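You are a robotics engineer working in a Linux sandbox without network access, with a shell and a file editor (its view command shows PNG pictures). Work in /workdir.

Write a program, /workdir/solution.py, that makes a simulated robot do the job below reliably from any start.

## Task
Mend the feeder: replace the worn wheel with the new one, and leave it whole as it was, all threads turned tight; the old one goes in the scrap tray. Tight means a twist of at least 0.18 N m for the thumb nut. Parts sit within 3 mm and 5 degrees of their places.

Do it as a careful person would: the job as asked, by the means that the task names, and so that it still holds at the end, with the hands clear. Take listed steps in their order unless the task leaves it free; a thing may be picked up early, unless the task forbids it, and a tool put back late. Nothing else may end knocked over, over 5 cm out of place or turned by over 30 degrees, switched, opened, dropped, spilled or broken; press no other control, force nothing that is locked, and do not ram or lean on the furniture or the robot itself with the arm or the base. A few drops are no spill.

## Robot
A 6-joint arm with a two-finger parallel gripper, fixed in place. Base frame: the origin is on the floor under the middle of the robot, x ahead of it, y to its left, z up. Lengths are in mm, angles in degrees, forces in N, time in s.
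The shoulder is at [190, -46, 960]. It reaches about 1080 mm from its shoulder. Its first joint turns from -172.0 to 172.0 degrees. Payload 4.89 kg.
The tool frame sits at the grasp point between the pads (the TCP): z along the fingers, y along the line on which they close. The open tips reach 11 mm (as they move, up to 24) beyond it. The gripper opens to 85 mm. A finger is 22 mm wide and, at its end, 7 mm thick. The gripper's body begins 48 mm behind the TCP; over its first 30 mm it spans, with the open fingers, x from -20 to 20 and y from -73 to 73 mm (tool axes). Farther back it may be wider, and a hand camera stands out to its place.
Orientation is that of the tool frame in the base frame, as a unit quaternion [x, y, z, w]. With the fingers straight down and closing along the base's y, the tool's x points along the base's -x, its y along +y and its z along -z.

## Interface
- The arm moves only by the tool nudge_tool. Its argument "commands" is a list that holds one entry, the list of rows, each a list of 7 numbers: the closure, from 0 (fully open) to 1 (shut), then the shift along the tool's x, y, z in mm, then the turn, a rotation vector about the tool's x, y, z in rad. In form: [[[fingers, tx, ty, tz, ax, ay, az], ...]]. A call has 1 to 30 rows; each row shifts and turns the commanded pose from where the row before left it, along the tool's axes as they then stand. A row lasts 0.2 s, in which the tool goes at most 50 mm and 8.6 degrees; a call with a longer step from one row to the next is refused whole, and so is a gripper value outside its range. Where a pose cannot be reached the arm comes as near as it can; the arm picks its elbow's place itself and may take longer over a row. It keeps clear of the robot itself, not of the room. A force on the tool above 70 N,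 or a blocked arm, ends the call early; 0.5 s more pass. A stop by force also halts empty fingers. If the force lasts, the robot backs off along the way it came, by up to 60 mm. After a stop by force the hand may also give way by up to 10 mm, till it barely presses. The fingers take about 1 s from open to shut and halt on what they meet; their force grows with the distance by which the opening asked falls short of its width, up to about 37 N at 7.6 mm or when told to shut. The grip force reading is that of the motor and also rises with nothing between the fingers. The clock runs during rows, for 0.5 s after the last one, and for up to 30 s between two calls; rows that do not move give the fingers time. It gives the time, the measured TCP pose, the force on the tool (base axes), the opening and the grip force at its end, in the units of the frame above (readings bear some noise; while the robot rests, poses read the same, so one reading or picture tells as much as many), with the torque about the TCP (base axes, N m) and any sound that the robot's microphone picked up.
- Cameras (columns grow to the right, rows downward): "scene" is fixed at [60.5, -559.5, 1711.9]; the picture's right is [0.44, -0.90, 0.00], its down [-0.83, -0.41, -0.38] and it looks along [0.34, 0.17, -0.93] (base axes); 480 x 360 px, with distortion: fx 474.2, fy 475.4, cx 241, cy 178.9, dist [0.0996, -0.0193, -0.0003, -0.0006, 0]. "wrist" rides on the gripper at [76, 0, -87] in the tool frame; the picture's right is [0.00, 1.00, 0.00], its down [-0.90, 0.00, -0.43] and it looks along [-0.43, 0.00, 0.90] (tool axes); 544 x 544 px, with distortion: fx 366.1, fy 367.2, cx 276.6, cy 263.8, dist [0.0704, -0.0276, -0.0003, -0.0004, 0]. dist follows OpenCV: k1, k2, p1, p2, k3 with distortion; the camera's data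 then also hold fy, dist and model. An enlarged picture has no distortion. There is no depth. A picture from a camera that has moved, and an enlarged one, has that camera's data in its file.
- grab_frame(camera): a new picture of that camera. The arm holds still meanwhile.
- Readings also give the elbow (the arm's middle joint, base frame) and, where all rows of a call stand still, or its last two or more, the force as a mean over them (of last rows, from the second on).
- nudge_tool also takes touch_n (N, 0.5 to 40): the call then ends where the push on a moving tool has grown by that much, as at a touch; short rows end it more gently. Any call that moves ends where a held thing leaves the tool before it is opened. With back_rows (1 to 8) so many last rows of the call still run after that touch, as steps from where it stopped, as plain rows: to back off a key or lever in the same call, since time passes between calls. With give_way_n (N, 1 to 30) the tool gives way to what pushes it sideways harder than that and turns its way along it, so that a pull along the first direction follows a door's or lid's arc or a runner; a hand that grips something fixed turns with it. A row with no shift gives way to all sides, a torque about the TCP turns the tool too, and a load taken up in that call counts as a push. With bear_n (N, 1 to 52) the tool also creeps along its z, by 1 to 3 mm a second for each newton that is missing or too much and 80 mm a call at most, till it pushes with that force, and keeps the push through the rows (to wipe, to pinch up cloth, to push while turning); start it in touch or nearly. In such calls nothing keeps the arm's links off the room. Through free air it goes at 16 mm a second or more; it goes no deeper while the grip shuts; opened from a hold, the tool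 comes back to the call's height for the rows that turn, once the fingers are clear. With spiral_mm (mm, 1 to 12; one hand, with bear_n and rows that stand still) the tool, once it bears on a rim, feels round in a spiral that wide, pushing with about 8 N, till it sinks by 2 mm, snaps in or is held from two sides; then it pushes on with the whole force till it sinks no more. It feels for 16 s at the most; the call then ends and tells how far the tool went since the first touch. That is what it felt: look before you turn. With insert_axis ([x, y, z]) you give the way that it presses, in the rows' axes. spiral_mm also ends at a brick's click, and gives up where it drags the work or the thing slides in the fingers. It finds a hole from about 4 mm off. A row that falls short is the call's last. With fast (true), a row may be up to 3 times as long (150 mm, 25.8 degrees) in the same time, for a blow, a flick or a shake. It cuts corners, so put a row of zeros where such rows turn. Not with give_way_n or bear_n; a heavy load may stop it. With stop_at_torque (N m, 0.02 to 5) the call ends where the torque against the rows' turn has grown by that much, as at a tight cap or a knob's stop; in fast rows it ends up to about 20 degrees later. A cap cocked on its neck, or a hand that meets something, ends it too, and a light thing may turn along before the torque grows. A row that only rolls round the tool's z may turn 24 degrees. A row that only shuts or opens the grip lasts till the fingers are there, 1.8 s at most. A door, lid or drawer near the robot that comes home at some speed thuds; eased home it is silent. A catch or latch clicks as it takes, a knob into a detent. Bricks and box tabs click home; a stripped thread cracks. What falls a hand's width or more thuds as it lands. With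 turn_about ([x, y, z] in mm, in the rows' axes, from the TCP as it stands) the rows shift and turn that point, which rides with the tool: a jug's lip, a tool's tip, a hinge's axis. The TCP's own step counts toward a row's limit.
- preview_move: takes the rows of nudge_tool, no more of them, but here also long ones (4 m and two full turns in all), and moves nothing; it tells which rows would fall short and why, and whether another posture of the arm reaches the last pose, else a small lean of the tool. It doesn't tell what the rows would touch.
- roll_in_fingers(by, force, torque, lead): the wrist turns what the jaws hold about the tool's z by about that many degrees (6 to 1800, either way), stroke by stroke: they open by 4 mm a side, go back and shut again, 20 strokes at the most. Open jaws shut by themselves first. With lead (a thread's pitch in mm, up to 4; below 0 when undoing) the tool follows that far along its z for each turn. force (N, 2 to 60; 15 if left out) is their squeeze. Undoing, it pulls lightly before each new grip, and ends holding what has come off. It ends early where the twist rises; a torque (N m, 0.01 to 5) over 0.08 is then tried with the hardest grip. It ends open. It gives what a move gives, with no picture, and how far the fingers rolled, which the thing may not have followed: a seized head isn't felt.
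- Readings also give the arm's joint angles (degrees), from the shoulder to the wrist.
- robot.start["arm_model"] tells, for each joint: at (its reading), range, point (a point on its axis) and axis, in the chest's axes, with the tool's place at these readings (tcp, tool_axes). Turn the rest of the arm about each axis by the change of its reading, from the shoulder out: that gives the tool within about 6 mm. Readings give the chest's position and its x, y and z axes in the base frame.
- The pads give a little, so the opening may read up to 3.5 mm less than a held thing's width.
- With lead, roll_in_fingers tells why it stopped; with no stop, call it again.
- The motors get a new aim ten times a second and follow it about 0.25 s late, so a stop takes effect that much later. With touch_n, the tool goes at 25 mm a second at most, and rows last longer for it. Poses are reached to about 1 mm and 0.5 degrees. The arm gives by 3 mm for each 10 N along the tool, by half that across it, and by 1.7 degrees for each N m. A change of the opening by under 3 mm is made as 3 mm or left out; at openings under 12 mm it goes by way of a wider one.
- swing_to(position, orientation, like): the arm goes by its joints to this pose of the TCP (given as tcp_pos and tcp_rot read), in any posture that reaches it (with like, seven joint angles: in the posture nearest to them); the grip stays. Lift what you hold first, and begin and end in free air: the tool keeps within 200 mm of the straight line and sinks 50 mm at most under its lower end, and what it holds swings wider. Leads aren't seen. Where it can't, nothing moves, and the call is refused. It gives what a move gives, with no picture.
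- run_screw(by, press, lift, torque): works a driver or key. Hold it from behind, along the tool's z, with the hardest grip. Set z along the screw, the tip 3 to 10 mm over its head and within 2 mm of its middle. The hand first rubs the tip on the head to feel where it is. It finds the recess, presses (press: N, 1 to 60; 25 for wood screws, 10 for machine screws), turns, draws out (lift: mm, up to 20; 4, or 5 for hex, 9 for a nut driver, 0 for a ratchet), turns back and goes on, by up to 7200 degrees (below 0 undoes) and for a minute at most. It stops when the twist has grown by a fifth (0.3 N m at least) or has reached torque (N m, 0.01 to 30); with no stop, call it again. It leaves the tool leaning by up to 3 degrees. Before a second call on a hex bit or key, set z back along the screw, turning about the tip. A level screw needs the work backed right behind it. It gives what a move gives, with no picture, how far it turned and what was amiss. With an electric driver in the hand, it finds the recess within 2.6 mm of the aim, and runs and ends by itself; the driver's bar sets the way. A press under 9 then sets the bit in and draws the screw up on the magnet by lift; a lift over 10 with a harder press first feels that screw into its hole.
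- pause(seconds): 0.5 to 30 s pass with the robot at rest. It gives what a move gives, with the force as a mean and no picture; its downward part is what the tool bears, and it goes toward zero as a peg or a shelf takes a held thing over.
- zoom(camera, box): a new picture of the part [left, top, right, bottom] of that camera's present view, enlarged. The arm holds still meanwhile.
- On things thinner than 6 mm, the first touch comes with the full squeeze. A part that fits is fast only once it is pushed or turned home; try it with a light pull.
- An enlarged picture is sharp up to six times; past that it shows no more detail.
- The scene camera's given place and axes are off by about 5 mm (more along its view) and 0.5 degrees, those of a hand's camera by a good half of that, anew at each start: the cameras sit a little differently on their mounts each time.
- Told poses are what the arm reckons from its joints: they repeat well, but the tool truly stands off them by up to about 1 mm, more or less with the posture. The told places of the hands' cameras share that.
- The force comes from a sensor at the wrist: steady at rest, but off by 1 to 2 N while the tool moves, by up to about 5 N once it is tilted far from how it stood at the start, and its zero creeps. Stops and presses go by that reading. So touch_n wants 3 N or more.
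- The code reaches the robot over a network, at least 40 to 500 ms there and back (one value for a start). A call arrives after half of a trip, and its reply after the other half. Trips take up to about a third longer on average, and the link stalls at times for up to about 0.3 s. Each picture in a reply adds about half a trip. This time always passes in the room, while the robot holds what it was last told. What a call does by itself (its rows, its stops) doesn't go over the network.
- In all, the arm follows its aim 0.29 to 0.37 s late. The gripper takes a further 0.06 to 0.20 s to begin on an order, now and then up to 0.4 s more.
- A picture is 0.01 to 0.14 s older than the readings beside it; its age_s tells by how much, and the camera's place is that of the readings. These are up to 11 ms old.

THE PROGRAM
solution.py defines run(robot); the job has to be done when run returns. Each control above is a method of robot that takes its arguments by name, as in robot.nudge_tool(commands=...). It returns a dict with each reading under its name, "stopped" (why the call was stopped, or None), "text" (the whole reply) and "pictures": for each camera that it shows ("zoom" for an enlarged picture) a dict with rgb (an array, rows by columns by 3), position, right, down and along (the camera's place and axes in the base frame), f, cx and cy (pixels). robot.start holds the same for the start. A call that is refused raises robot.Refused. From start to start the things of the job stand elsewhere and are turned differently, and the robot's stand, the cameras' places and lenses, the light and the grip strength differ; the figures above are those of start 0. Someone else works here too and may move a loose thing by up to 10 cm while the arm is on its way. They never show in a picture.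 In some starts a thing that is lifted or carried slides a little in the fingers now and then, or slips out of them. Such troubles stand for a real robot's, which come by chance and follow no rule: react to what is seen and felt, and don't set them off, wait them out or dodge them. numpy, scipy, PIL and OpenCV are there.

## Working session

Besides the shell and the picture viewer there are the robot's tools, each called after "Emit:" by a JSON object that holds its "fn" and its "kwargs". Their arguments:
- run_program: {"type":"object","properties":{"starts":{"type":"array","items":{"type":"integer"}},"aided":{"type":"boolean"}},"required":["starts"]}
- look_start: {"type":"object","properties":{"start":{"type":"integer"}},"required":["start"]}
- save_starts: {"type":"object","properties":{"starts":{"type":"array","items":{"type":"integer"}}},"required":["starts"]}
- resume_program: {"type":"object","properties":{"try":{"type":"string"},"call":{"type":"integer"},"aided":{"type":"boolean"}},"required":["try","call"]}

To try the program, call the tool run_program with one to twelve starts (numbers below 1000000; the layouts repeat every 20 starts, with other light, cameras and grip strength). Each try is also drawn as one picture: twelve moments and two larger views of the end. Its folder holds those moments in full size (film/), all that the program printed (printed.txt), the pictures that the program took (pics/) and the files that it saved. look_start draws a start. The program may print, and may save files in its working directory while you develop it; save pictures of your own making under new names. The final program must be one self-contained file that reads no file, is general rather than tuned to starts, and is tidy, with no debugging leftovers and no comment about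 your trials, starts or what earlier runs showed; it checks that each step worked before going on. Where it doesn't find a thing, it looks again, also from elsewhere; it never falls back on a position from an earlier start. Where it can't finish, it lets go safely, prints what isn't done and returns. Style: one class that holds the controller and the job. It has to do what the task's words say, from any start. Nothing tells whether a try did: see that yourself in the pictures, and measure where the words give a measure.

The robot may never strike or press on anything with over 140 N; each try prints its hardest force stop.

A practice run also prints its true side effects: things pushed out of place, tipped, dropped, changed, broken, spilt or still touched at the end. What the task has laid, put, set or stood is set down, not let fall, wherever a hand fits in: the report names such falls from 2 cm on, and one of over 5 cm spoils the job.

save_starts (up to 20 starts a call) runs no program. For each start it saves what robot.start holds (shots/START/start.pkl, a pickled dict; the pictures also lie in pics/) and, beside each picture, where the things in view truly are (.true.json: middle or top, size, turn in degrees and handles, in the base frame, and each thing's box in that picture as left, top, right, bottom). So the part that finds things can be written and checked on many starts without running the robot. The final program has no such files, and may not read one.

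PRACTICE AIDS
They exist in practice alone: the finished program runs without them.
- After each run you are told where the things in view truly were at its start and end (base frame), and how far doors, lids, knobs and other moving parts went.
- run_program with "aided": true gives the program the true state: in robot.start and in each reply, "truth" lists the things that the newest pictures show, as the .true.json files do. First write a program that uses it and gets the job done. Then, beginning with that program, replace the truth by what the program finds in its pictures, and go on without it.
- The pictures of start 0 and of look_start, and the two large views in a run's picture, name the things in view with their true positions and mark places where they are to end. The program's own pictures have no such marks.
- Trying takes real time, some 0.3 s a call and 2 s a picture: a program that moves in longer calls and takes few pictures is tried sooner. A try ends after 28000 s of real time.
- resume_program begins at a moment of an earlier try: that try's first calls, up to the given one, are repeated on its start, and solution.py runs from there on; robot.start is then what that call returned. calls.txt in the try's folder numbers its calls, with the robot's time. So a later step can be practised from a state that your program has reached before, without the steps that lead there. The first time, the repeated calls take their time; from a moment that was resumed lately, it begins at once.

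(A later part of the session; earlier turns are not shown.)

```bash
cd /workdir; grep -n "tighten" runs/016_start4/log.txt | head -130 | cut -c1-175 | awk '{$1="";print}' | sed 's/<refit//; s/nudg //; s/stopped in row/sir/'
```

```text
 t661.3 open_to<wind_up<tighten p[588.3, 355.1, 872.0] j7=-67.9 F[-0.3, 0.1, -0.5] Mz-0.02 o36.0/0
 t662.2 wind_up<tighten p[588.2, 355.2, 872.0] j7=-68.2 F[0.1, 0.0, -0.3] Mz-0.03 o36.0/0
 t663.8 roll<wind_up<tighten p[588.1, 355.2, 871.9] j7=-155.9 F[0.1, -0.1, -0.6] Mz-0.02 o36.0/0
 t664.7 reach_down<wind_up<tighten p[588.2, 355.2, 872.0] j7=-155.8 F[0.1, 0.0, -0.6] Mz-0.01 o36.0/0 {'touch_n': 5.0}
 t665.7 rest<twist<tighten p[588.2, 355.2, 872.0] j7=-155.8 F[0.2, -0.1, -0.8] Mz-0.01 o36.0/0
 t666.7 rest<twist<tighten p[588.2, 355.2, 872.0] j7=-155.8 F[0.5, -0.1, -0.6] Mz-0.01 o36.0/0
 t667.6 rest<twist<tighten p[588.2, 355.2, 872.0] j7=-155.8 F[0.0, -0.2, -0.6] Mz-0.01 o36.0/0
 t669.0 open_to<squeeze<tighten p[588.3, 355.1, 872.9] j7=-155.8 F[-0.2, -0.7, 1.9] Mz-0.03 o26.0/21
 t669.9 move_to_height<tighten p[588.3, 355.1, 872.9] j7=-155.8 F[-0.1, -0.5, 2.0] Mz-0.03 o26.0/21
 t674.1 roll<tighten p[588.1, 354.9, 872.1] j7=155.5 F[-2.1, -2.3, 2.5] Mz-0.01 o26.0/22 {'stop_at_torque': 0.1}
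 t675.7 open_to<wind_up<tighten p[588.0, 354.8, 872.1] j7=155.7 F[0.2, 0.2, -0.7] Mz-0.03 o36.0/0
 t676.6 wind_up<tighten p[588.7, 355.8, 871.0] j7=155.8 F[0.1, 0.1, -0.5] Mz-0.02 o36.0/0
 t680.0 roll<wind_up<tighten p[588.9, 355.5, 871.0] j7=-156.0 F[0.0, 0.4, -0.4] Mz-0.02 o36.0/0
 t681.0 centre_on<reach_down<wind_up<tighten p[588.3, 355.0, 871.3] j7=-155.9 F[0.2, 0.3, -0.2] Mz-0.02 o36.0/0
 t682.0 reach_down<wind_up<tighten p[588.3, 355.0, 871.2] j7=-155.9 F[0.2, 0.5, -0.1] Mz-0.01 o36.0/0 {'touch_n': 5.0}
 t682.9 rest<twist<tighten p[588.3, 355.0, 871.3] j7=-155.9 F[0.3, 0.3, -0.3] Mz-0.01 o36.0/0
 t683.9 rest<twist<tighten p[588.3, 355.0, 871.2] j7=-155.9 F[0.4, 0.5, -0.2] Mz-0.02 o36.0/0
 t684.8 rest<twist<tighten p[588.3, 355.0, 871.3] j7=-155.9 F[0.2, 0.4, -0.3] Mz-0.03 o36.0/0
 t686.2 open_to<squeeze<tighten p[588.3, 355.2, 871.3] j7=-155.9 F[0.2, 0.3, -0.3] Mz-0.04 o24.8/16
 t687.1 move_to_height<tighten p[588.3, 355.2, 871.3] j7=-155.9 F[0.0, 0.1, 2.4] Mz-0.03 o24.8/17
 t690.9 roll<tighten p[588.3, 355.0, 870.1] j7=155.5 F[0.4, 0.2, 0.1] Mz0.01 o24.8/16 {'stop_at_torque': 0.1}
 t692.3 open_to<wind_up<tighten p[588.2, 355.0, 870.2] j7=155.5 F[0.2, 0.1, 0.2] Mz-0.02 o36.4/0
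 t693.2 wind_up<tighten p[588.2, 355.0, 870.2] j7=155.5 F[0.0, 0.3, 0.0] Mz-0.03 o36.4/0
 t696.6 roll<wind_up<tighten p[588.0, 355.1, 870.2] j7=-155.8 F[0.1, 0.3, 0.1] Mz-0.03 o36.4/0
 t697.6 reach_down<wind_up<tighten p[588.1, 355.1, 870.3] j7=-155.7 F[0.1, -0.1, 0.3] Mz-0.02 o36.4/0 {'touch_n': 5.0}
 t698.5 rest<twist<tighten p[588.0, 355.1, 870.2] j7=-155.7 F[-0.1, 0.1, 0.0] Mz-0.03 o36.4/0
 t699.5 rest<twist<tighten p[588.0, 355.1, 870.2] j7=-155.7 F[0.0, 0.0, 0.2] Mz-0.03 o36.4/0
 t700.5 rest<twist<tighten p[588.0, 355.1, 870.2] j7=-155.7 F[-0.1, 0.0, 0.0] Mz-0.03 o36.4/0
 t701.6 open_to<squeeze<tighten p[588.0, 355.0, 870.3] j7=-155.7 F[-1.8, -2.6, 0.3] Mz-0.02 o25.6/16
 t702.6 move_to_height<tighten p[588.0, 355.0, 870.3] j7=-155.7 F[-2.0, -2.3, 0.6] Mz-0.01 o25.6/17
 t706.0 roll<tighten p[588.2, 354.9, 869.5] j7=155.8 F[-2.2, -2.1, -0.3] Mz-0.01 o25.6/17 {'stop_at_torque': 0.1}
 t707.1 open_to<wind_up<tighten p[588.9, 355.5, 869.7] j7=155.5 F[0.3, 0.5, -0.5] Mz-0.02 o36.0/0
 t708.1 wind_up<tighten p[588.3, 354.7, 869.8] j7=155.4 F[0.2, 0.4, -0.4] Mz-0.01 o36.0/0
 t711.4 roll<wind_up<tighten p[588.2, 354.9, 870.0] j7=-156.1 F[0.3, 0.3, -0.3] Mz-0.04 o36.0/0
 t712.4 reach_down<wind_up<tighten p[588.2, 354.9, 870.0] j7=-155.9 F[0.2, 0.0, -0.4] Mz-0.04 o36.0/0 {'touch_n': 5.0}
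 t713.4 rest<twist<tighten p[588.2, 354.9, 870.0] j7=-155.9 F[0.3, 0.1, -0.5] Mz-0.03 o36.0/0
 t714.3 rest<twist<tighten p[588.2, 354.9, 870.0] j7=-155.9 F[0.2, 0.0, -0.4] Mz-0.04 o36.0/0
 t715.3 rest<twist<tighten p[588.2, 354.9, 870.0] j7=-155.9 F[0.2, 0.2, -0.5] Mz-0.04 o36.0/0
 t716.9 open_to<squeeze<tighten p[588.2, 355.0, 870.0] j7=-155.9 F[0.0, 0.0, 1.8] Mz-0.04 o26.0/16
 t717.8 move_to_height<tighten p[588.2, 355.0, 870.0] j7=-155.9 F[0.3, -0.1, 2.0] Mz-0.04 o26.0/16
 t722.4 roll<tighten p[588.1, 354.9, 869.3] j7=155.6 F[0.0, 0.2, 2.4] Mz-0.01 o26.0/16 {'stop_at_torque': 0.1}
 t724.0 open_to<wind_up<tighten p[588.1, 354.9, 868.3] j7=155.7 F[0.0, -0.2, -0.4] Mz-0.02 o36.0/0
 t724.9 wind_up<tighten p[588.6, 355.5, 868.3] j7=155.7 F[0.2, -0.2, -0.4] Mz-0.03 o36.0/0
 t728.3 roll<wind_up<tighten p[588.2, 355.3, 868.5] j7=-155.9 F[-0.1, 0.2, -0.1] Mz-0.02 o36.0/0
 t729.2 reach_down<wind_up<tighten p[588.2, 355.2, 868.4] j7=-155.7 F[-0.4, 0.0, 0.0] Mz-0.03 o36.0/0 {'touch_n': 5.0}
 t730.2 rest<twist<tighten p[588.2, 355.2, 868.4] j7=-155.7 F[-0.1, 0.1, -0.1] Mz-0.02 o36.0/0
 t731.2 rest<twist<tighten p[588.2, 355.2, 868.4] j7=-155.7 F[0.0, 0.3, -0.2] Mz-0.03 o36.0/0
 t732.1 rest<twist<tighten p[588.2, 355.2, 868.4] j7=-155.7 F[-0.2, 0.1, -0.3] Mz-0.03 o36.0/0
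 t733.7 open_to<squeeze<tighten p[588.2, 355.0, 868.6] j7=-155.7 F[-0.2, 0.1, -0.4] Mz-0.03 o24.8/17
 t734.7 move_to_height<tighten p[588.2, 355.0, 868.6] j7=-155.7 F[0.1, 0.2, -0.1] Mz-0.02 o24.8/16
 t739.3 roll<tighten p[588.3, 355.1, 867.4] j7=155.4 F[0.1, 0.3, -0.1] Mz0.01 o24.8/16 {'stop_at_torque': 0.1}
 t740.7 open_to<wind_up<tighten p[588.3, 355.2, 867.4] j7=155.4 F[0.1, 0.2, -0.2] Mz-0.02 o36.0/0
 t741.6 wind_up<tighten p[588.3, 355.2, 867.4] j7=155.4 F[0.0, 0.4, -0.1] Mz-0.02 o36.0/0
 t745.0 roll<wind_up<tighten p[588.2, 355.4, 867.4] j7=-155.9 F[-0.2, -0.1, -0.2] Mz-0.02 o36.0/0
 t746.0 centre_on<reach_down<wind_up<tighten p[588.3, 355.4, 867.7] j7=-155.7 F[-0.5, -0.1, -0.1] Mz-0.03 o36.0/0
 t746.9 centre_on<reach_down<wind_up<tighten p[588.4, 354.0, 868.1] j7=-155.8 F[-0.3, 0.2, -0.2] Mz-0.03 o36.0/0
 t747.9 centre_on<reach_down<wind_up<tighten p[588.1, 355.6, 867.7] j7=-155.7 F[-0.1, 0.1, -0.4] Mz-0.02 o36.0/0
 t748.8 centre_on<reach_down<wind_up<tighten p[589.0, 354.9, 868.0] j7=-155.8 F[-0.2, 0.1, -0.2] Mz-0.02 o36.0/0
 t749.8 reach_down<wind_up<tighten p[588.4, 355.7, 868.0] j7=-155.7 F[0.0, 0.2, -0.4] Mz-0.03 o36.0/0 {'touch_n': 5.0}
 t750.8 reach_down<wind_up<tighten p[587.5, 354.8, 867.8] j7=-155.7 F[-0.1, 0.4, -0.4] Mz-0.02 o36.0/0 {'touch_n': 5.0}
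 t751.7 reach_down<wind_up<tighten p[588.8, 355.0, 867.9] j7=-155.8 F[0.5, 0.2, -0.8] Mz-0.03 o36.0/0 {'touch_n': 5.0}
 t752.7 rest<twist<tighten p[588.9, 355.0, 868.0] j7=-155.8 F[0.5, 0.0, -0.6] Mz-0.03 o36.0/0
 t753.7 rest<twist<tighten p[588.9, 355.0, 868.0] j7=-155.8 F[0.4, 0.1, -0.7] Mz-0.03 o36.0/0
 t754.6 rest<twist<tighten p[588.9, 355.0, 868.0] j7=-155.8 F[0.4, 0.1, -0.5] Mz-0.02 o36.0/0
 t756.7 open_to<squeeze<tighten p[588.9, 355.0, 868.0] j7=-155.8 F[0.4, 0.2, -0.3] Mz-0.01 o26.0/17
 t757.6 move_to_height<tighten p[588.9, 355.0, 868.0] j7=-155.8 F[0.0, -0.1, 1.9] Mz-0.03 o26.0/17
 t761.0 roll<tighten p[588.7, 355.5, 867.1] j7=155.6 F[2.1, 2.8, -0.3] Mz-0.01 o26.0/17 {'stop_at_torque': 0.1}
 t762.2 open_to<wind_up<tighten p[588.2, 354.7, 866.9] j7=155.7 F[-0.2, 0.0, -0.3] Mz-0.03 o36.0/0
 t763.1 wind_up<tighten p[588.9, 355.6, 867.1] j7=155.7 F[0.0, 0.2, -0.7] Mz-0.02 o36.0/0
 t766.5 roll<wind_up<tighten p[588.8, 355.8, 867.0] j7=-155.9 F[0.1, 0.3, -0.4] Mz-0.04 o36.0/0
 t767.5 centre_on<reach_down<wind_up<tighten p[588.0, 355.0, 867.1] j7=-155.8 F[0.2, 0.5, -0.4] Mz-0.03 o36.0/0
 t768.4 centre_on<reach_down<wind_up<tighten p[588.7, 354.3, 866.9] j7=-155.6 F[0.0, 0.5, -0.1] Mz-0.02 o36.0/0
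 t769.4 centre_on<reach_down<wind_up<tighten p[588.0, 355.1, 866.7] j7=-155.6 F[-0.2, 0.1, -0.2] Mz-0.03 o36.0/0
 t770.4 reach_down<wind_up<tighten p[588.2, 355.9, 867.7] j7=-155.5 F[-0.3, 0.1, -0.6] Mz-0.02 o36.0/0 {'touch_n': 5.0}
 t771.3 reach_down<wind_up<tighten p[588.5, 354.6, 866.7] j7=-155.6 F[-0.1, 0.2, -0.2] Mz-0.03 o36.0/0 {'touch_n': 5.0}
 t772.3 reach_down<wind_up<tighten p[588.4, 354.8, 866.8] j7=-155.6 F[-0.2, 0.5, -0.2] Mz-0.03 o36.0/0 {'touch_n': 5.0}
 t773.2 rest<twist<tighten p[588.4, 354.8, 866.8] j7=-155.6 F[0.0, 0.3, -0.1] Mz-0.02 o36.0/0
 t774.2 rest<twist<tighten p[588.4, 354.8, 866.8] j7=-155.6 F[0.1, 0.4, -0.1] Mz-0.02 o36.0/0
 t775.3 rest<twist<tighten p[588.4, 354.8, 866.8] j7=-155.6 F[0.0, 0.3, -0.2] Mz-0.02 o36.0/0
 t777.3 open_to<squeeze<tighten p[587.9, 354.9, 867.2] j7=-155.8 F[0.4, -0.2, -0.2] Mz-0.04 o25.6/16
 t778.3 move_to_height<tighten p[587.9, 354.9, 867.2] j7=-155.8 F[-0.1, -0.1, 2.5] Mz-0.04 o25.6/16
 t782.2 roll<tighten p[588.4, 354.8, 866.4] j7=135.1 F[-0.4, 0.4, -0.2] Mz-0.16 o24.8/20 {'stop_at_torque': 0.1} sir 13: the torque grew by the am
 t783.3 open_to<squeeze<tighten p[588.4, 354.8, 866.4] j7=134.9 F[-1.3, -0.4, 0.9] Mz-0.01 o24.8/42
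 t784.3 rest<twist<tighten p[588.4, 354.8, 866.4] j7=134.9 F[1.1, 0.7, -0.4] Mz0.0 o24.8/42
 t785.3 rest<twist<tighten p[588.4, 354.8, 866.4] j7=134.9 F[1.2, 0.6, -0.2] Mz0.01 o24.8/42
 t786.2 rest<twist<tighten p[588.4, 354.8, 866.4] j7=134.9 F[-1.4, -0.1, 1.7] Mz0.05 o24.8/43
 t787.2 roll<tighten p[588.4, 354.8, 866.4] j7=135.1 F[-0.5, -0.4, 0.0] Mz0.14 o24.8/41
 t788.1 rest<twist<tighten p[588.4, 354.8, 866.4] j7=135.4 F[-1.5, 0.0, 1.2] Mz0.13 o24.8/42
 t789.1 rest<twist<tighten p[588.4, 354.8, 866.4] j7=135.4 F[0.9, 0.5, -0.1] Mz0.03 o24.8/42
 t790.1 rest<twist<tighten p[588.4, 354.8, 866.4] j7=135.5 F[1.5, 0.5, -0.2] Mz0.01 o24.8/43
 t791.0 roll<tighten p[588.4, 354.8, 866.4] j7=136.2 F[1.5, 0.2, -0.1] Mz0.09 o24.8/42
 t792.0 rest<twist<tighten p[588.4, 354.8, 866.4] j7=136.3 F[-1.2, 0.0, 1.3] Mz0.11 o24.8/43
 t793.0 rest<twist<tighten p[588.4, 354.8, 866.4] j7=136.4 F[0.8, 0.1, -0.2] Mz-0.03 o24.8/43
 t794.0 rest<twist<tighten p[588.4, 354.8, 866.4] j7=136.4 F[-1.1, 0.2, 1.0] Mz0.09 o24.8/42
 t794.9 roll<tighten p[588.4, 354.8, 866.4] j7=137.1 F[1.5, 0.7, -0.4] Mz0.12 o24.8/42
 t795.9 rest<twist<tighten p[588.4, 354.8, 866.4] j7=137.2 F[0.1, 0.4, -0.3] Mz0.13 o24.8/43
 t796.9 rest<twist<tighten p[588.4, 354.8, 866.4] j7=137.3 F[1.6, 0.4, -0.5] Mz-0.03 o24.8/42
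 t797.8 rest<twist<tighten p[588.4, 354.8, 866.4] j7=137.3 F[-0.5, 0.0, -0.1] Mz0.02 o24.8/43
 t798.8 roll<tighten p[588.4, 354.8, 866.4] j7=138.1 F[-1.1, 0.2, 1.1] Mz0.2 o24.8/42
 t799.8 rest<twist<tighten p[588.4, 354.8, 866.4] j7=138.3 F[-0.9, 0.2, 0.7] Mz0.15 o24.8/42
 t800.7 rest<twist<tighten p[588.4, 354.8, 866.4] j7=138.3 F[1.6, -0.1, -0.5] Mz-0.04 o24.8/42
 t801.7 rest<twist<tighten p[588.4, 354.8, 866.3] j7=138.4 F[1.8, 0.4, -0.4] Mz-0.01 o24.8/42
 t802.7 roll<tighten p[588.4, 354.8, 866.3] j7=139.0 F[1.3, -0.7, -0.5] Mz0.15 o24.8/42
 t803.7 rest<twist<tighten p[588.4, 354.8, 866.3] j7=139.2 F[1.4, -0.3, -0.5] Mz0.0 o24.8/42
 t804.6 rest<twist<tighten p[588.4, 354.8, 866.3] j7=139.2 F[-1.1, -0.1, 0.6] Mz0.1 o24.8/42
 t805.6 rest<twist<tighten p[588.4, 354.8, 866.3] j7=139.2 F[1.7, 0.2, -0.4] Mz0.0 o24.8/42
 t806.5 roll<tighten p[588.4, 354.8, 866.3] j7=140.0 F[1.4, -0.5, -0.8] Mz0.2 o24.8/42
 t807.5 rest<twist<tighten p[588.4, 354.8, 866.3] j7=140.2 F[0.7, 0.4, -0.4] Mz0.11 o24.8/42
 t808.5 rest<twist<tighten p[588.4, 354.8, 866.3] j7=140.2 F[-0.2, 0.3, 0.3] Mz0.13 o24.8/42
 t809.4 rest<twist<tighten p[588.3, 354.8, 866.3] j7=140.3 F[1.4, 0.3, -0.5] Mz0.04 o24.8/42
 t810.4 roll<tighten p[588.4, 354.8, 866.3] j7=140.5 F[1.7, -0.1, -0.5] Mz0.08 o24.8/43
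 t811.4 rest<twist<tighten p[588.4, 354.8, 866.3] j7=140.6 F[1.8, -0.3, -0.7] Mz0.01 o24.8/42
 t812.3 rest<twist<tighten p[588.4, 354.8, 866.3] j7=140.6 F[1.9, -0.1, -0.6] Mz-0.04 o24.8/42
 t813.3 rest<twist<tighten p[588.4, 354.8, 866.2] j7=140.6 F[1.7, -0.1, -0.3] Mz-0.03 o24.8/43
 t814.3 roll<tighten p[588.4, 354.8, 866.2] j7=140.8 F[1.5, -0.6, -0.4] Mz0.14 o24.8/42
 t815.2 rest<twist<tighten p[588.4, 354.8, 866.2] j7=140.9 F[-0.2, 0.3, 0.0] Mz0.12 o24.8/43
 t816.2 rest<twist<tighten p[588.4, 354.8, 866.2] j7=141.0 F[-0.5, 0.4, 0.1] Mz0.14 o24.8/42
 t817.2 rest<twist<tighten p[588.4, 354.8, 866.2] j7=141.0 F[-0.6, -0.2, 0.0] Mz0.11 o24.8/42
 t818.1 roll<tighten p[588.4, 354.8, 866.2] j7=141.1 F[-1.0, 0.1, 0.3] Mz0.21 o24.8/43
 t819.1 rest<twist<tighten p[588.4, 354.8, 866.2] j7=141.3 F[-0.2, -0.1, -0.6] Mz0.11 o24.8/43
 t820.1 rest<twist<tighten p[588.4, 354.8, 866.2] j7=141.3 F[0.4, -0.3, -0.5] Mz0.08 o24.8/42
 t821.0 rest<twist<tighten p[588.3, 354.8, 866.1] j7=141.3 F[1.7, -0.4, -0.6] Mz-0.01 o24.8/43
 t822.0 roll<tighten p[588.3, 354.8, 866.1] j7=141.5 F[0.9, 0.1, -0.8] Mz0.13 o24.8/42
 t823.0 rest<twist<tighten p[588.4, 354.8, 866.1] j7=141.6 F[-0.7, 0.0, 0.0] Mz0.12 o24.8/42
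 t823.9 rest<twist<tighten p[588.4, 354.8, 866.1] j7=141.7 F[-0.1, -0.3, -0.2] Mz0.12 o24.8/43
 t824.9 rest<twist<tighten p[588.3, 354.8, 866.1] j7=141.7 F[1.7, -0.3, -0.4] Mz-0.03 o24.8/42
 t825.9 roll<tighten p[588.3, 354.8, 866.1] j7=141.8 F[0.6, 0.2, -0.6] Mz0.15 o24.8/42
 t826.9 rest<twist<tighten p[588.3, 354.8, 866.1] j7=142.0 F[1.8, -0.3, -0.4] Mz0.03 o24.8/42
 t827.9 rest<twist<tighten p[588.3, 354.8, 866.0] j7=142.0 F[-0.1, 0.2, 0.1] Mz0.1 o24.8/43
 t828.9 rest<twist<tighten p[588.3, 354.8, 866.0] j7=142.0 F[-0.6, 0.4, 0.4] Mz0.14 o24.8/42
```

```bash
cd /workdir; ls runs; grep -l "roll_in_fingers" runs/*/solution.py; for f in $(grep -l "roll_in_fingers" runs/*/calls.txt); do echo $f; grep -n roll_in_fingers $f | cut -c1-200 | head -8; done
```

```text
002_start1
003_start0
004_start0
005_start0
006_start0
007_start0
008_start0
009_start0
010_start0
012_start1
013_start10
013_start11
013_start15
013_start17
013_start2
013_start4
013_start7
013_start8
014_start1
014_start15
015_start1
015_start15
015_start4
015_start8
016_start1
016_start10
016_start15
016_start2
016_start4
016_start8
runs/004_start0/solution.py
runs/005_start0/solution.py
runs/010_start0/solution.py
runs/004_start0/calls.txt
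6:6 44.8 s roll_in_fingers
8:8 108.6 s roll_in_fingers
runs/005_start0/calls.txt
6:6 44.8 s roll_in_fingers
8:8 108.6 s roll_in_fingers
10:10 173.8 s roll_in_fingers
12:12 207.2 s roll_in_fingers
runs/006_start0/calls.txt
6:6 44.8 s roll_in_fingers
8:8 108.6 s roll_in_fingers
10:10 173.8 s roll_in_fingers
12:12 207.2 s roll_in_fingers
runs/007_start0/calls.txt
6:6 44.8 s roll_in_fingers
8:8 108.6 s roll_in_fingers
10:10 173.8 s roll_in_fingers
12:12 207.2 s roll_in_fingers
runs/010_start0/calls.txt
214:214 533.1 s roll_in_fingers
```

```bash
cd /workdir; for s in 1 2 4 10 15; do echo start $s; grep "tighten" runs/016_start$s/log.txt | grep "stop_at_torque" | cut -c1-200 | sed 's/<refit//; s/nudg roll<tighten//; s/stopped in row/sir/; s/{.stop_at_torque.: 0.1}//' | awk '{print $2,$6,$10,$11,$12,$13}' | tr '\n' '|' | cut -c1-1500; echo; done
```

```text
start 1
t648.1 j7=155.7 Mz0.05 o25.5/19  |t664.7 j7=156.0 Mz0.05 o26.1/18  |t685.7 j7=156.1 Mz0.02 o24.9/17  |t705.1 j7=156.1 Mz0.03 o25.5/18  |t722.6 j7=155.0 Mz0.05 o25.5/18  |t737.2 j7=156.0 Mz0.03 o24.9/18  |t753.4 j7=127.3 Mz-0.01 o25.5/18 sir 13:|t826.0 j7=-131.3 Mz-0.19 o24.9/17 sir 3:|t902.7 j7=-153.1 Mz0.0 o25.5/21 sir 2:|t976.0 j7=-154.7 Mz0.02 o25.2/18 sir 2:|t1049.1 j7=-154.1 Mz-0.14 o24.9/16 sir 2:|t1118.5 j7=-147.9 Mz0.06 o25.2/17 sir 2:|t1236.5 j7=155.6 Mz0.04 o26.1/18  |t1254.1 j7=155.6 Mz0.05 o24.9/17  |t1268.7 j7=155.7 Mz0.06 o25.5/18  |t1284.0 j7=155.6 Mz0.02 o25.5/18  |t1303.6 j7=155.9 Mz0.04 o24.9/18  |t1324.2 j7=156.2 Mz0.05 o26.1/18  |t1344.2 j7=150.9 Mz-0.12 o24.9/19 sir 13:|t1422.1 j7=-153.9 Mz0.02 o25.2/17 sir 2:|t1493.5 j7=-153.2 Mz0.02 o24.9/19 sir 2:|t1563.8 j7=-152.2 Mz0.03 o24.9/16 sir 2:|t1632.6 j7=-154.4 Mz0.0 o24.9/15 sir 2:|t1702.2 j7=-127.1 Mz0.03 o24.9/15 sir 3:|t1773.5 j7=-152.6 Mz0.04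 o25.5/18 sir 2:|

start 2
t634.4 j7=155.6 Mz0.05 o25.5/17  |t655.7 j7=156.0 Mz0.04 o26.0/17  |t674.0 j7=156.0 Mz0.03 o24.9/17  |t689.0 j7=155.4 Mz0.05 o25.5/18  |t705.6 j7=155.6 Mz0.05 o26.0/17  |t720.2 j7=155.3 Mz0.05 o24.9/18  |t735.2 j7=129.9 Mz0.01 o24.9/17 sir 13:|t808.1 j7=-137.1 Mz-0.19 o24.9/15 sir 3:|t878.9 j7=-154.1 Mz-0.11 o26.0/18 sir 2:|t950.8 j7=-154.9 Mz-0.06 o25.5/18 sir 2:|t1021.5 j7=-153.9 Mz-0.06 o25.5/18 sir 2:|t1090.8 j7=-155.0 Mz0.03 o25.2/15 sir 2:|t1211.4 j7=156.0 Mz0.05 o25.5/17  |t1230.1 j7=155.5 Mz0.05 o25.5/17  |t1248.0 j7=156.3 Mz0.05 o24.9/17  |t1268.4 j7=155.2 Mz0.06 o26.0/17  |t1288.3 j7=156.0 Mz0.05 o25.5/17  |t1303.0 j7=155.1 Mz0.04 o25.2/17  |t1318.5 j7=144.3 Mz0.0 o25.2/16 sir 13:|t1388.3 j7=-154.1 Mz-0.07 o25.5/17 sir 2:|t1457.5 j7=-154.4 Mz0.01 o25.2/16 sir 2:|t1530.0 j7=-151.0 Mz0.03 o24.9/14 sir 2:|t1599.0 j7=-145.0 Mz0.01 o25.2/18 sir 3:|

start 4
t674.1 j7=155.5 Mz-0.01 o26.0/22  |t690.9 j7=155.5 Mz0.01 o24.8/16  |t706.0 j7=155.8 Mz-0.01 o25.6/17  |t722.4 j7=155.6 Mz-0.01 o26.0/16  |t739.3 j7=155.4 Mz0.01 o24.8/16  |t761.0 j7=155.6 Mz-0.01 o26.0/17  |t782.2 j7=135.1 Mz-0.16 o24.8/20 sir 13:|t859.3 j7=-138.0 Mz-0.02 o25.6/19 sir 3:|t994.0 j7=155.6 Mz-0.01 o24.8/20  |t1009.3 j7=155.6 Mz0.0 o25.6/17  |t1026.5 j7=155.8 Mz0.0 o25.6/17  |t1047.8 j7=155.5 Mz-0.02 o24.8/21  |t1066.0 j7=156.3 Mz-0.02 o26.0/16  |t1088.3 j7=156.2 Mz-0.03 o24.8/19  |t1104.7 j7=150.0 Mz-0.12 o25.6/18 sir 13:|t1184.1 j7=-133.6 Mz-0.04 o25.6/18 sir 3:|t1261.8 j7=-149.7 Mz-0.25 o26.0/24 sir 2:|t1342.0 j7=-153.9 Mz-0.18 o26.0/18 sir 2:|t1424.3 j7=-152.0 Mz-0.17 o26.0/18 sir 2:|t1507.5 j7=-127.4 Mz-0.11 o25.6/20 sir 3:|

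start 10
t782.0 j7=155.7 Mz0.06 o25.6/18  |t801.5 j7=155.6 Mz0.06 o25.6/18  |t822.4 j7=155.9 Mz0.06 o24.8/18  |t841.2 j7=156.1 Mz0.05 o26.0/19  |t862.7 j7=155.9 Mz0.06 o25.6/18  |t886.8 j7=156.2 Mz0.06 o24.8/18  |t903.0 j7=131.1 Mz0.04 o24.8/16 sir 13:|t987.8 j7=-136.1 Mz-0.22 o24.8/18 sir 3:|t1069.8 j7=-153.9 Mz-0.1 o26.0/21 sir 2:|t1154.6 j7=-152.0 Mz-0.1 o26.0/21 sir 2:|t1239.4 j7=-154.6 Mz-0.08 o25.6/20 sir 2:|t1321.6 j7=-154.3 Mz0.0 o25.2/17 sir 2:|t1465.4 j7=156.0 Mz0.04 o26.0/18  |t1482.7 j7=155.2 Mz0.04 o24.8/17  |t1499.5 j7=156.1 Mz0.05 o26.0/19  |t1523.1 j7=156.3 Mz0.02 o25.6/18  |t1543.7 j7=155.1 Mz0.05 o24.8/18  |t1560.8 j7=156.0 Mz0.05 o26.0/19  |t1578.8 j7=151.8 Mz-0.15 o24.8/17 sir 13:|t1666.8 j7=-152.6 Mz0.02 o25.2/17 sir 2:|t1751.0 j7=-150.2 Mz0.01 o24.8/18 sir 2:|t1835.1 j7=-150.7 Mz0.03 o24.8/15 sir 2:|t1917.0 j7=-154.0 Mz0.01 o25.2/16 sir 2:|t2001.3 j7=-152.3 Mz0.03 o24.8/19 sir 2:|t2087.3 j7=-153.0 Mz-0.02 o24.8/14 sir 2:|t2171.6 j7=-150.4 Mz0.0 o24.8/19 sir 2:|t2263.9 j7=-153.3 Mz0.02 o24.8/16 sir 2:|t2350.1 j7=-152.1 Mz0.02 o24.8/15 sir 2:|t2432.3 j7=-153.3 Mz-0.01 o24.8/15 sir 2:|t2514.2 j7=-130.7 Mz-0.19 o24.8/15 sir 3:|t2602.4 j7=-151.3 Mz-0.04 o25.6/22 sir 2:|t2692.7 j7=-154.5 Mz-0.02 o25.2/20 sir 2:|t2774.6 j7=-151.7 Mz0.07 o24.8/16 sir 2:|

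start 15
t879.8 j7=156.0 Mz0.05 o26.0/18  |t901.1 j7=155.5 Mz0.06 o24.9/17  |t921.4 j7=155.9 Mz0.03 o26.0/18  |t940.9 j7=155.8 Mz0.05 o25.5/17  |t967.7 j7=155.5 Mz0.04 o24.9/17  |t992.0 j7=155.8 Mz0.05 o26.0/18  |t1017.9 j7=135.2 Mz-0.11 o24.9/18 sir 13:|t1128.5 j7=-135.9 Mz-0.01 o25.5/19 sir 3:|t1228.0 j7=-150.1 Mz-0.17 o26.0/19 sir 2:|t1328.8 j7=-153.6 Mz-0.14 o26.0/18 sir 2:|t1435.6 j7=-130.7 Mz-0.03 o25.5/17 sir 3:|t1540.2 j7=-153.1 Mz-0.13 o26.0/18 sir 2:|t1640.9 j7=-152.5 Mz-0.1 o26.0/20 sir 2:|t1743.0 j7=-154.9 Mz-0.11 o26.0/18 sir 2:|t1858.2 j7=-154.3 Mz-0.07 o25.5/19 sir 2:|t1961.6 j7=-153.9 Mz-0.08 o25.5/19 sir 2:|t2061.1 j7=-154.4 Mz-0.04 o25.5/19 sir 2:|t2221.0 j7=155.8 Mz0.02 o25.5/18  |t2248.9 j7=155.9 Mz0.04 o26.0/17  |t2273.9 j7=155.1 Mz0.02 o24.9/17  |t2297.8 j7=156.0 Mz0.04 o25.5/18  |t2317.1 j7=155.2 Mz0.04 o25.5/18  |t2341.7 j7=155.3 Mz0.02 o24.9/18  |t2368.9 j7=143.0 Mz-0.04 o25.5/17 sir 13:|t2479.0 j7=-146.2 Mz0.02 o25.2/16 sir 2:|t2583.0 j7=-147.7 Mz0.0 o25.5/17 sir 2:|t2684.9 j7=-146.8 Mz-0.01 o25.2/16 sir 2:|t2784.7 j7=-149.0 Mz-0.02 o25.5/17 sir 2:|t2886.2 j7=-146.2 Mz0.03 o24.9/15 sir 2:|t2985.6 j7=-144.5 Mz0.01 o25.2/15 sir 3:|t3093.5 j7=-150.2 Mz0.0 o25.5/18 sir 2:|t3202.9 j7=-146.5 Mz0.04 o25.2/16 sir 2:|t3309.7 j7=-141.6 Mz0.04 o24.9/14 sir 3:|t3417.8 j7=-149.2 Mz0.02 o25.5/17 sir 2:|t3526.8 j7=-144.5 Mz0.01 o25.2/16 sir 3:|t3634.8 j7=-153.5 Mz-0.04 o25.5/18 sir 2:|t3742.3 j7=-149.9 Mz0.04 o24.9/16 sir 2:|t3846.9 j7=-140.1 Mz0.01 o25.5/19 sir 3:|t3953.2 
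```

```bash
cd /workdir; cat runs/004_start0/printed.txt | cut -c1-600 | head -20; echo ------; tail -45 runs/010_start0/printed.txt | cut -c1-500; tail -40 runs/010_start0/solution.py; echo; tail -30 runs/009_start0/printed.txt | cut -c1-220
```

```text
>> nudge_tool {} | time_s: 3.6 ; tcp_pos: [455.1, -487.7, 949.6] ; tcp_rot: [-0.001, 1.0, -0.001, -0.001] ; force: [-0.1, 0.4, 0.3] ; moment: [-0.07, -0.03, 0.0] ; opening: 85.2 ; finger_force: 0.0 ; joint angles: [-63.3, 21.7, 0.0, 92.9, 114.6, 90.1, -63.3] ; joints allow a turn about the tool's z of: [230.0, -110.0]
   err [ 0.1  0.3 -0.4] 0.2
>> nudge_tool {} | time_s: 5.4 ; tcp_pos: [454.7, -487.9, 949.8] ; tcp_rot: [-0.001, 1.0, 0.0, 0.0] ; force: [-0.1, 0.4, 0.0] ; mean force: [-0.1, 0.4, 0.13] ; moment: [-0.07, -0.02, 0.0] ; opening: 42.3 ; finger_force: 0.1 ; joint angles: [-63.3, 21.6, 0.0, 93.0, 114.6, 90.0, -63.4] ; joints allow a turn about the tool's z of: [230.0, -110.0]
>> nudge_tool {} | time_s: 6.8 ; tcp_pos: [455.4, -488.4, 880.7] ; tcp_rot: [-0.001, 1.0, 0.0, 0.0] ; force: [-0.1, -0.1, 0.0] ; moment: [0.0, -0.02, 0.0] ; opening: 42.3 ; finger_force: 0.2 ; joint angles: [-63.3, 26.3, 0.0, 97.6, 123.8, 90.0, -63.4] ; joints allow a turn about the tool's z of: [230.0, -110.0]
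   err [ 0.4 -0.4  0.7] 0.11
>> nudge_tool {'touch_n': 5} | time_s: 8.5 ; tcp_pos: [455.2, -488.2, 864.7] ; tcp_rot: [0.004, 1.0, 0.0, 0.0] ; force: [0.1, -0.2, -0.1] ; moment: [0.01, 0.0, 0.0] ; opening: 42.3 ; finger_force: 0.0 ; joint angles: [-63.3, 27.5, 0.0, 98.4, 125.9, 90.0, -62.9] ; joints allow a turn about the tool's z of: [230.0, -110.0]
   err [ 0.2 -0.2 -0.3] 0.46
>> roll_in_fingers {'by': -360, 'force': 30, 'torque': 1.0, 'lead': -1.0} | time_s: 44.8 ; tcp_pos: [454.9, -487.8, 865.9] ; tcp_rot: [0.002, 1.0, 0.0, -0.002] ; force: [-0.2, 0.3, 0.1] ; mean force: [-0.09, 0.23, 0.23] ; moment: [-0.05, -0.03, -0.01] ; opening: 38.7 ; finger_force: 0.0 ; joint angles: [-63.3, 27.4, 0.0, 98.3, 125.6, 90.2, -63.1] ; fingers rolled: -360.0 ; strokes: 4
{'stopped': None, 'time_s': 44.8, 'tcp_pos': [454.9, -487.8, 865.9], 'tcp_rot': [0.002, 1.0, 0.0, -0.002], 'force': [-0.2, 0.3, 0.1], 'mean force': [-0.09, 0.23, 0.23], 'moment': [-0.05, -0.03, -0.01], 'opening': 38.7, 'finger_force': 0.0, 'joint angles': [-63.3, 27.4, 0.0, 98.3, 125.6, 90.2, -63.1], 'elbow': [153.8, -172.1, 1337.0], 'chest position': [-0.0, 0.1, 960.0], 'chest axes': [[1.0, 0.0, 0.0], [0.0, 1.0, 0.0], [0.0, 0.0, 1.0]], 'fingers rolled': -360.0, 'strokes': 4, 'pictures': {}}
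[{'name': 'new wheel', 'centre': [350.0, -444.0, 748.0], 'size': [24.0, 23.0, 16.0], 'yaw': -169.0, 'tilt': 0, 'foot_top_z': [740.0, 756.0]}, {'name': 'feeder cover', 'centre': [455.0, -530.0, 835.0], 'size': [112.0, 40.0, 8.0], 'yaw': -90.0, 'tilt': 0, 'foot_top_z': [831.0, 839.0]}, {'name': 'thumb nut', 'centre': [455.0, -488.0, 847.0], 'size': [26.0, 25.0, 15.0], 'yaw': -90.0, 'tilt': 0, 'foot_top_z': [840.0, 855.0]}, {'name': 'thumb nut', 'centre': [455.0, -572.0, 846.0], 'size': [26.0, 25.0, 15.0], 'yaw': -90.0, 'tilt': 0, 'foot_top_z': [839.0, 854.0]}, {'name': 'worn wheel', 'centre': [4
>> roll_in_fingers {'by': -720, 'force': 20, 'lead': -1.0} | time_s: 108.6 ; tcp_pos: [455.6, -487.9, 869.1] ; tcp_rot: [0.004, 1.0, -0.004, -0.006] ; force: [0.2, 0.1, 0.3] ; mean force: [0.13, 0.17, 0.24] ; moment: [-0.03, 0.03, 0.0] ; opening: 38.7 ; finger_force: 0.0 ; joint angles: [-63.0, 27.2, 0.0, 98.3, 125.6, 90.8, -62.4] ; fingers rolled: -720.0 ; strokes: 6
[{'name': 'new wheel', 'centre': [350.0, -444.0, 748.0], 'size': [24.0, 23.0, 16.0], 'yaw': -169.0, 'tilt': 0, 'foot_top_z': [740.0, 756.0]}, {'name': 'feeder cover', 'centre': [455.0, -530.0, 835.0], 'size': [112.0, 40.0, 8.0], 'yaw': -90.0, 'tilt': 0, 'foot_top_z': [831.0, 839.0]}, {'name': 'thumb nut', 'centre': [455.0, -488.0, 849.0], 'size': [26.0, 25.0, 15.0], 'yaw': -90.0, 'tilt': 0, 'foot_top_z': [842.0, 857.0]}, {'name': 'thumb nut', 'centre': [455.0, -572.0, 846.0], 'size': [26.0, 25.0, 15.0], 'yaw': -90.0, 'tilt': 0, 'foot_top_z': [839.0, 854.0]}, {'name': 'worn wheel', 'centre': [4
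------
go t412.6 p[454.9, -487.1, 904.8] e[-0.1  0.9 -0.2] r[-0.1  0.1 -0.3] F[0.5, 0.3, -0.4] M[-0.06, 0.05, 0.0] o26.1/37  
go t416.0 p[454.6, -487.5, 904.5] e[-0.4  0.5 -0.5] r[-0.1  0.1 -0.2] F[0.0, 0.4, -0.1] M[-0.07, 0.0, -0.01] o26.1/38  
go t417.1 p[454.8, -487.6, 884.9] e[-0.2  0.4 -0.1] r[-0.1  0.1 -0.2] F[0.1, 0.2, -0.3] M[-0.05, 0.0, 0.0] o26.1/37  
go t418.3 p[454.6, -487.6, 884.9] e[-0.6  0.8 -0.2] r[ 0.  -0.3  0. ] F[0.1, 0.4, -0.2] M[-0.07, 0.01, 0.01] o26.1/38  
    left [-0.4  0.4 -0.1] [ 0.1  -0.4   0.27]
   T thumb nut [511.0, -489.0, 752.0] 53.0 90 [735.0, 770.0]
   T thumb nut [455.0, -487.0, 865.0] -63.0 0 [858.0, 873.0]
go t421.4 p[455.1, -488.1, 872.4] e[-0.1  0.3  0. ] r[-0.  -0.3 -0.1] F[0.0, 0.5, 0.7] M[-0.13, -0.01, 0.01] o26.1/37 stopped in row 9: the force on the tool changed by as much as was aske 
   T thumb nut [455.0, -488.0, 852.0] -63.0 0 [845.0, 860.0]
rows t423.5 p[455.1, -488.1, 872.4] e[-0.1  0.3  1. ] r[-0.  -0.3 -0.1] F[1.6, -1.8, 2.1] M[-0.14, 0.05, 0.0] o26.1/36  
stroke t427.6 p[455.5, -488.2, 871.4] e[0.3 0.2 0.9] r[-0.2 -0.1 -0.4] F[0.0, 0.3, 3.1] M[-0.06, -0.01, 0.03] o26.1/37  
   T thumb nut [511.0, -489.0, 752.0] 53.0 90 [735.0, 770.0]
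   T thumb nut [455.0, -488.0, 852.0] -14.0 0 [844.0, 859.0]
rows t432.4 p[455.3, -487.6, 870.0] e[ 0.1  0.8 -0.5] r[-0.  -0.1 -0.1] F[0.3, 0.3, 0.3] M[-0.06, 0.02, 0.0] o34.8/0  
fingers t434.2 p[455.1, -487.7, 870.0] e[-0.1  0.7 -0.5] r[-0.1  0.1 -0.2] F[-0.6, -0.1, 0.6] M[-0.01, 0.01, 0.0] o24.9/36  
stroke t438.4 p[455.0, -487.8, 869.4] e[-0.2  0.6 -0.2] r[-0.1  0.1 -0.1] F[0.3, 0.6, 0.1] M[-0.07, 0.04, -0.03] o24.9/37  
   T thumb nut [511.0, -489.0, 752.0] 53.0 90 [735.0, 770.0]
   T thumb nut [455.0, -488.0, 851.0] 35.0 0 [843.0, 858.0]
rows t443.1 p[455.0, -487.6, 869.5] e[-0.2  0.8 -0.1] r[-0.  -0.1  0.2] F[0.2, 0.2, 0.0] M[-0.05, 0.01, 0.01] o34.8/0  
fingers t444.7 p[455.0, -487.6, 869.5] e[-0.2  0.8 -0.1] r[-0.  -0.1 -0.1] F[1.0, 0.8, 0.4] M[-0.11, -0.02, 0.01] o25.5/37  
stroke t448.9 p[455.0, -487.7, 868.6] e[-0.2  0.7 -0.1] r[-0.1  0.1 -0.3] F[0.1, 1.0, 0.4] M[-0.13, -0.01, -0.02] o25.5/37  
rows t452.9 p[454.9, -487.4, 868.5] e[-0.3  1.  -0.2] r[-0.  -0.1  0.2] F[0.3, 0.5, 0.4] M[-0.09, 0.04, 0.0] o34.8/0  
fingers t454.4 p[455.0, -487.5, 868.7] e[-0.2  0.9  0. ] r[-0.  -0.1  0. ] F[1.2, 0.2, 0.5] M[-0.04, -0.01, 0.0] o25.5/37  
stroke t458.6 p[455.1, -487.8, 867.7] e[-0.1  0.6 -0.1] r[-0.1  0.1 -0. ] F[0.5, 0.9, 0.3] M[-0.1, 0.04, -0.03] o25.5/37  
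rows t462.9 p[455.0, -487.8, 867.7] e[-0.2  0.6 -0.1] r[-0.  -0.1 -0.1] F[0.2, 0.1, 0.3] M[-0.04, 0.01, 0.01] o34.8/0  
fingers t464.5 p[455.2, -487.7, 867.8] e[-0.   0.7  0. ] r[-0.  -0.1 -0.1] F[1.1, 0.1, 0.5] M[-0.02, 0.0, 0.01] o24.9/37  
stroke t468.6 p[455.0, -487.7, 867.0] e[-0.2  0.7  0.1] r[-0.1  0.1 -0.2] F[0.4, 0.6, 0.2] M[-0.04, 0.03, -0.03] o24.9/37  
rows t472.8 p[455.0, -487.8, 867.0] e[-0.2  0.6  0.1] r[0.2 0.1 0. ] F[0.3, 0.3, 0.1] M[-0.06, 0.02, 0.01] o34.8/0  
fingers t474.7 p[455.2, -487.7, 867.1] e[-0.   0.7  0.2] r[ 0.2  0.1 -0.1] F[1.3, 0.6, 0.0] M[-0.08, -0.02, 0.0] o26.1/37  
   T thumb nut [511.0, -489.0, 752.0] 53.0 90 [735.0, 770.0]
   T thumb nut [455.0, -488.0, 848.0] -179.0 0 [841.0, 856.0]
rows t476.9 p[455.2, -487.7, 867.1] e[-0.   0.7  0.2] r[ 0.2  0.1 -0.1] F[0.3, 0.3, -0.1] M[-0.07, 0.03, 0.01] o34.8/0  
go t481.6 p[455.0, -487.4, 866.9] e[-0.2  1.   0. ] r[-0.2 -0.2 -0.2] F[0.2, 0.1, 0.3] M[-0.05, 0.02, -0.01] o34.8/0  
roll_in_fingers t533.1 p[455.2, -488.0, 865.5] e[0. 0. 0.] r[0. 0. 0.] F[0.0, 0.5, 0.0] M[-0.09, 0.0, 0.0] o38.7/0 the twist at the wrist rose to the torque asked for {'fingers rolled': 615.0, 'strokes': 6}
: 6
stopped: the twist at the wrist rose to the torque asked for
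   T thumb nut [511.0, -489.0, 752.0] 53.0 90 [735.0, 770.0]
   T thumb nut [455.0, -488.0, 846.0] -65.0 0 [839.0, 854.0]
fingers t535.3 p[455.2, -488.0, 865.5] e[0. 0. 0.] r[0. 0. 0.] F[0.1, 0.6, 0.2] M[-0.1, 0.02, -0.01] o24.9/36  
nudge t536.8 p[455.2, -488.0, 865.5] e[0. 0. 0.] r[0.  0.  0.3] F[0.1, 0.5, 0.1] M[-0.1, 0.02, 0.21] o24.9/37  
nudge t538.4 p[455.2, -488.0, 865.5] e[0. 0. 0.] r[ 0.1 -0.1  0.3] F[0.1, 0.5, 0.0] M[-0.09, 0.04, 0.35] o24.9/37  
nudge t540.0 p[455.2, -488.0, 865.5] e[0. 0. 0.] r[0.  0.  0.4] F[-0.1, 0.5, -0.1] M[-0.11, 0.01, 0.39] o24.9/37  
nudge t541.6 p[455.2, -488.0, 865.5] e[0. 0. 0.] r[ 0.1 -0.1  0.5] F[0.3, 0.5, -0.3] M[-0.09, 0.06, 0.34] o24.9/37  
nudge t543.1 p[455.2, -488.0, 865.5] e[0. 0. 0.] r[ 0.1 -0.1  0.6] F[0.1, 0.5, 0.0] M[-0.11, 0.05, 0.44] o24.9/37  
nudge t544.7 p[455.2, -487.9, 865.5] e[0.  0.1 0. ] r[0.  0.  0.7] F[0.1, 0.8, 0.1] M[-0.13, 0.05, 0.4] o24.9/37  
        return r
def tr(r, *names):
    for t in r.get('truth', []):
        if any(n in t['name'] for n in names): print('   T', t['name'], t.get('centre'), t.get('yaw'), t.get('tilt'), t.get('foot_top_z'))

Z=[0,0,0,0,0,0]
def where(a,name,k=0):
    return [t for t in a.snap('tmp')['truth'] if t['name']==name]
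def pick(a,xy,z,w,R):
    a.go([*xy,905],R); a.fingers(mm(w)); a.go([*xy,z+10]); a.go([*xy,z],step=5,touch_n=4); a.fingers(1.0); a.go([*xy,905])
def run(robot):
    a = Arm(robot); a.grip=1
    a.go(a.cp+[0,0,40]); a.fingers(0)
    a.go([340,-560,905],down(0))
    ns=where(a,'thumb nut'); print(ns)
    n=min(ns,key=lambda t:abs(t['centre'][1]+599))['centre']
    pick(a,n[:2],767,38,down(0))
    a.go([455,-488,905]); a.go([455,-488,905],down(95)); a.go([455,-488,885])
    a.trim([455,-488,885],down(95),1)
    tr(a.snap('nut_held',box=[190,220,350,380]),'nut')
    a.go([*a.cp[:2],860],step=2,touch_n=4)
    tr(a.snap('nut_in',box=[190,220,350,380]),'nut')
    n=13
    a.send([[1.0,0,0,1.0,0,0,0]]+[[1.0,*Z]]*2)
    for k in range(5):
        a.send([[1.0,0,0,0.9,0,0,0]]+[[1.0,0,0,0,0,0,0.418]]*n+[[1.0,*Z]]*2,'stroke',stop_at_torque=0.15)
        if a.last['stopped']: break
        if k<2: tr(a.snap('tmp'),'nut')
        a.send([[mm(35),*Z]]+[[mm(35),0,0,0,0,0,-0.418]]*n)
        a.fingers(1.0)
    tr(a.snap('tmp'),'nut')
    a.send([[mm(35),*Z]]); a.go(a.cp,down(-50))
    for i in range(3):
        a.call('roll_in_fingers',by=1800,force=20,torque=0.3,lead=1.0)
        print(a.last['text'].split('strokes')[-1])
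        if a.last['stopped']: break
    tr(a.snap('tight'),'nut')
    a.fingers(1.0)
    for i in range(6):
        a.send([[1.0,0,0,0,0,0,0.008]]+[[1.0,*Z]]*2,'nudge')

go t347.1 p[456.8, -525.6, 866.2] e[-0.   0.1 -0. ] r[ 0.1  0.  -0. ] F[0.1, -0.1, 0.4] M[-0.03, 0.0, 0.0] o0.0/30 stopped in row 3: the force on the tool changed by as much as was aske 
fingers t349.4 p[457.7, -525.0, 866.0] e[ 0.9  0.7 -0.2] r[ 0.1  0.  -0. ] F[0.0, 0.3, 0.1] M[-0.07, -0.03, -0.01] o27.9/0  
go t350.6 p[457.6, -524.9, 904.9] e[ 0.8  0.8 -0.1] r[ 0.1  0.  -0. ] F[0.1, 0.1, -0.5] M[-0.04, 0.0, -0.01] o27.9/0  
   T spacer bush [287.0, -645.0, 747.0] -89.0 0 [740.0, 753.0]
go t354.6 p[399.1, -698.2, 903.9] e[ 0.1  0.8 -1.1] r[ 0.3  0.3 -0.2] F[0.3, 0.4, -0.1] M[-0.07, 0.04, -0.01] o27.9/0  
fingers t356.2 p[399.3, -698.0, 903.9] e[ 0.3  1.  -1.1] r[0.2 0.3 0. ] F[0.2, 0.3, 0.0] M[-0.05, 0.03, 0.0] o54.0/0  
go t358.0 p[399.5, -698.2, 773.5] e[ 0.5  0.8 -0.5] r[0.2 0.3 0. ] F[0.0, 0.0, 0.1] M[-0.01, 0.0, 0.0] o54.0/0  
go t359.5 p[399.6, -698.0, 763.2] e[ 0.6  1.  -0.8] r[0.3 0.3 0. ] F[0.1, 0.2, 0.0] M[-0.03, 0.02, 0.0] o54.0/0  
fingers t361.7 p[399.6, -698.0, 763.4] e[ 0.6  1.  -0.6] r[0.2 0.3 0. ] F[0.0, 0.4, 0.2] M[-0.03, -0.01, 0.0] o39.9/36  
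go t363.4 p[399.5, -698.3, 903.9] e[ 0.5  0.7 -1.1] r[0.3 0.3 0. ] F[0.3, 0.2, -0.3] M[-0.05, 0.05, -0.01] o39.9/37  
go t365.5 p[456.5, -529.1, 904.1] e[ 1.5  0.9 -0.9] r[0.2 0.1 0. ] F[0.4, 0.1, -0.4] M[-0.05, 0.03, 0.01] o39.9/36  
go t366.7 p[455.8, -529.4, 884.6] e[ 0.8  0.6 -0.4] r[ 0.2 -0.1  0. ] F[0.4, 0.5, 0.0] M[-0.08, 0.06, 0.01] o39.9/37  
   T feeder cover [456.0, -530.0, 866.0] -90.0 0 [862.0, 870.0]
go t370.9 p[456.0, -529.6, 864.0] e[ 1.   0.4 -0. ] r[ 0.2 -0.1  0. ] F[0.2, 0.2, 0.4] M[-0.02, 0.03, 0.01] o39.9/36 stopped in row 13: the force on the tool changed by as much as was ask 
   T feeder cover [456.0, -531.0, 845.0] -90.0 0 [841.0, 849.0]
fingers t373.0 p[456.0, -529.7, 864.1] e[1.  0.3 0.1] r[ 0.2 -0.1  0. ] F[0.2, 0.3, 0.4] M[-0.06, 0.02, 0.01] o54.3/0  
go t374.3 p[455.7, -529.2, 904.6] e[ 0.7  0.8 -0.4] r[ 0.2 -0.1  0. ] F[0.1, 0.2, -0.2] M[-0.04, -0.01, -0.01] o54.3/0  
go t377.7 p[341.1, -538.8, 904.9] e[ 1.2  1.2 -0.1] r[ 0.1 -0.1 -0.3] F[0.3, 0.3, 0.0] M[-0.05, 0.04, 0.01] o54.3/0  
fingers t379.1 p[341.2, -539.5, 905.3] e[1.3 0.5 0.3] r[ 0.1 -0.  -0.5] F[0.2, 0.3, -0.1] M[-0.06, 0.04, 0.0] o38.4/0  
go t380.9 p[340.8, -539.1, 776.4] e[ 0.8  0.9 -0.6] r[ 0.2 -0.  -0.5] F[0.1, 0.2, -0.2] M[-0.05, 0.01, 0.01] o38.4/0  
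go t382.5 p[341.0, -539.2, 767.2] e[1.  0.8 0.2] r[ 0.1 -0.  -0.5] F[0.1, 0.5, 0.2] M[-0.09, 0.01, 0.01] o38.4/0  
fingers t384.1 p[341.0, -539.2, 767.3] e[1.  0.8 0.3] r[ 0.1 -0.  -0.5] F[0.3, 0.9, 0.3] M[-0.11, 0.04, 0.01] o25.5/37  
go t385.8 p[341.1, -539.4, 905.3] e[1.1 0.6 0.3] r[ 0.1 -0.  -0.5] F[0.2, 0.4, -1.0] M[-0.06, 0.03, -0.02] o25.5/37  
go t387.9 p[397.5, -514.0, 905.2] e[-0.   0.   0.2] r[  0.2   0.1 -48.6] F[-0.3, 0.3, 0.0] M[-0.06, -0.05, 0.0] o0.0/27 stopped in row 6: the held thing left the tool; the commanded pose is  {'heard': 'thud'}
go t389.3 p[455.2, -539.7, 885.3] e[  0.2 -51.7   0.3] r[  0.2   0.4 -48.6] F[0.1, 0.5, 0.1] M[-0.09, 0.01, 0.0] o0.0/27  
   T thumb nut [281.0, -425.0, 747.0] -99.0 0 [740.0, 755.0]
   T thumb nut [339.0, -599.0, 747.0] -159.0 0 [740.0, 755.0]
go t393.3 p[455.2, -539.8, 866.2] e[  0.2 -51.8  -0. ] r[  0.2   0.1 -48.6] F[0.3, 0.2, 0.7] M[-0.05, 0.03, 0.01] o0.0/27 stopped in row 12: the force on the tool changed by as much as was ask 
   T thumb nut [281.0, -425.0, 747.0] -99.0 0 [740.0, 755.0]
   T thumb nut [339.0, -599.0, 747.0] -159.0 0 [740.0, 755.0]
```

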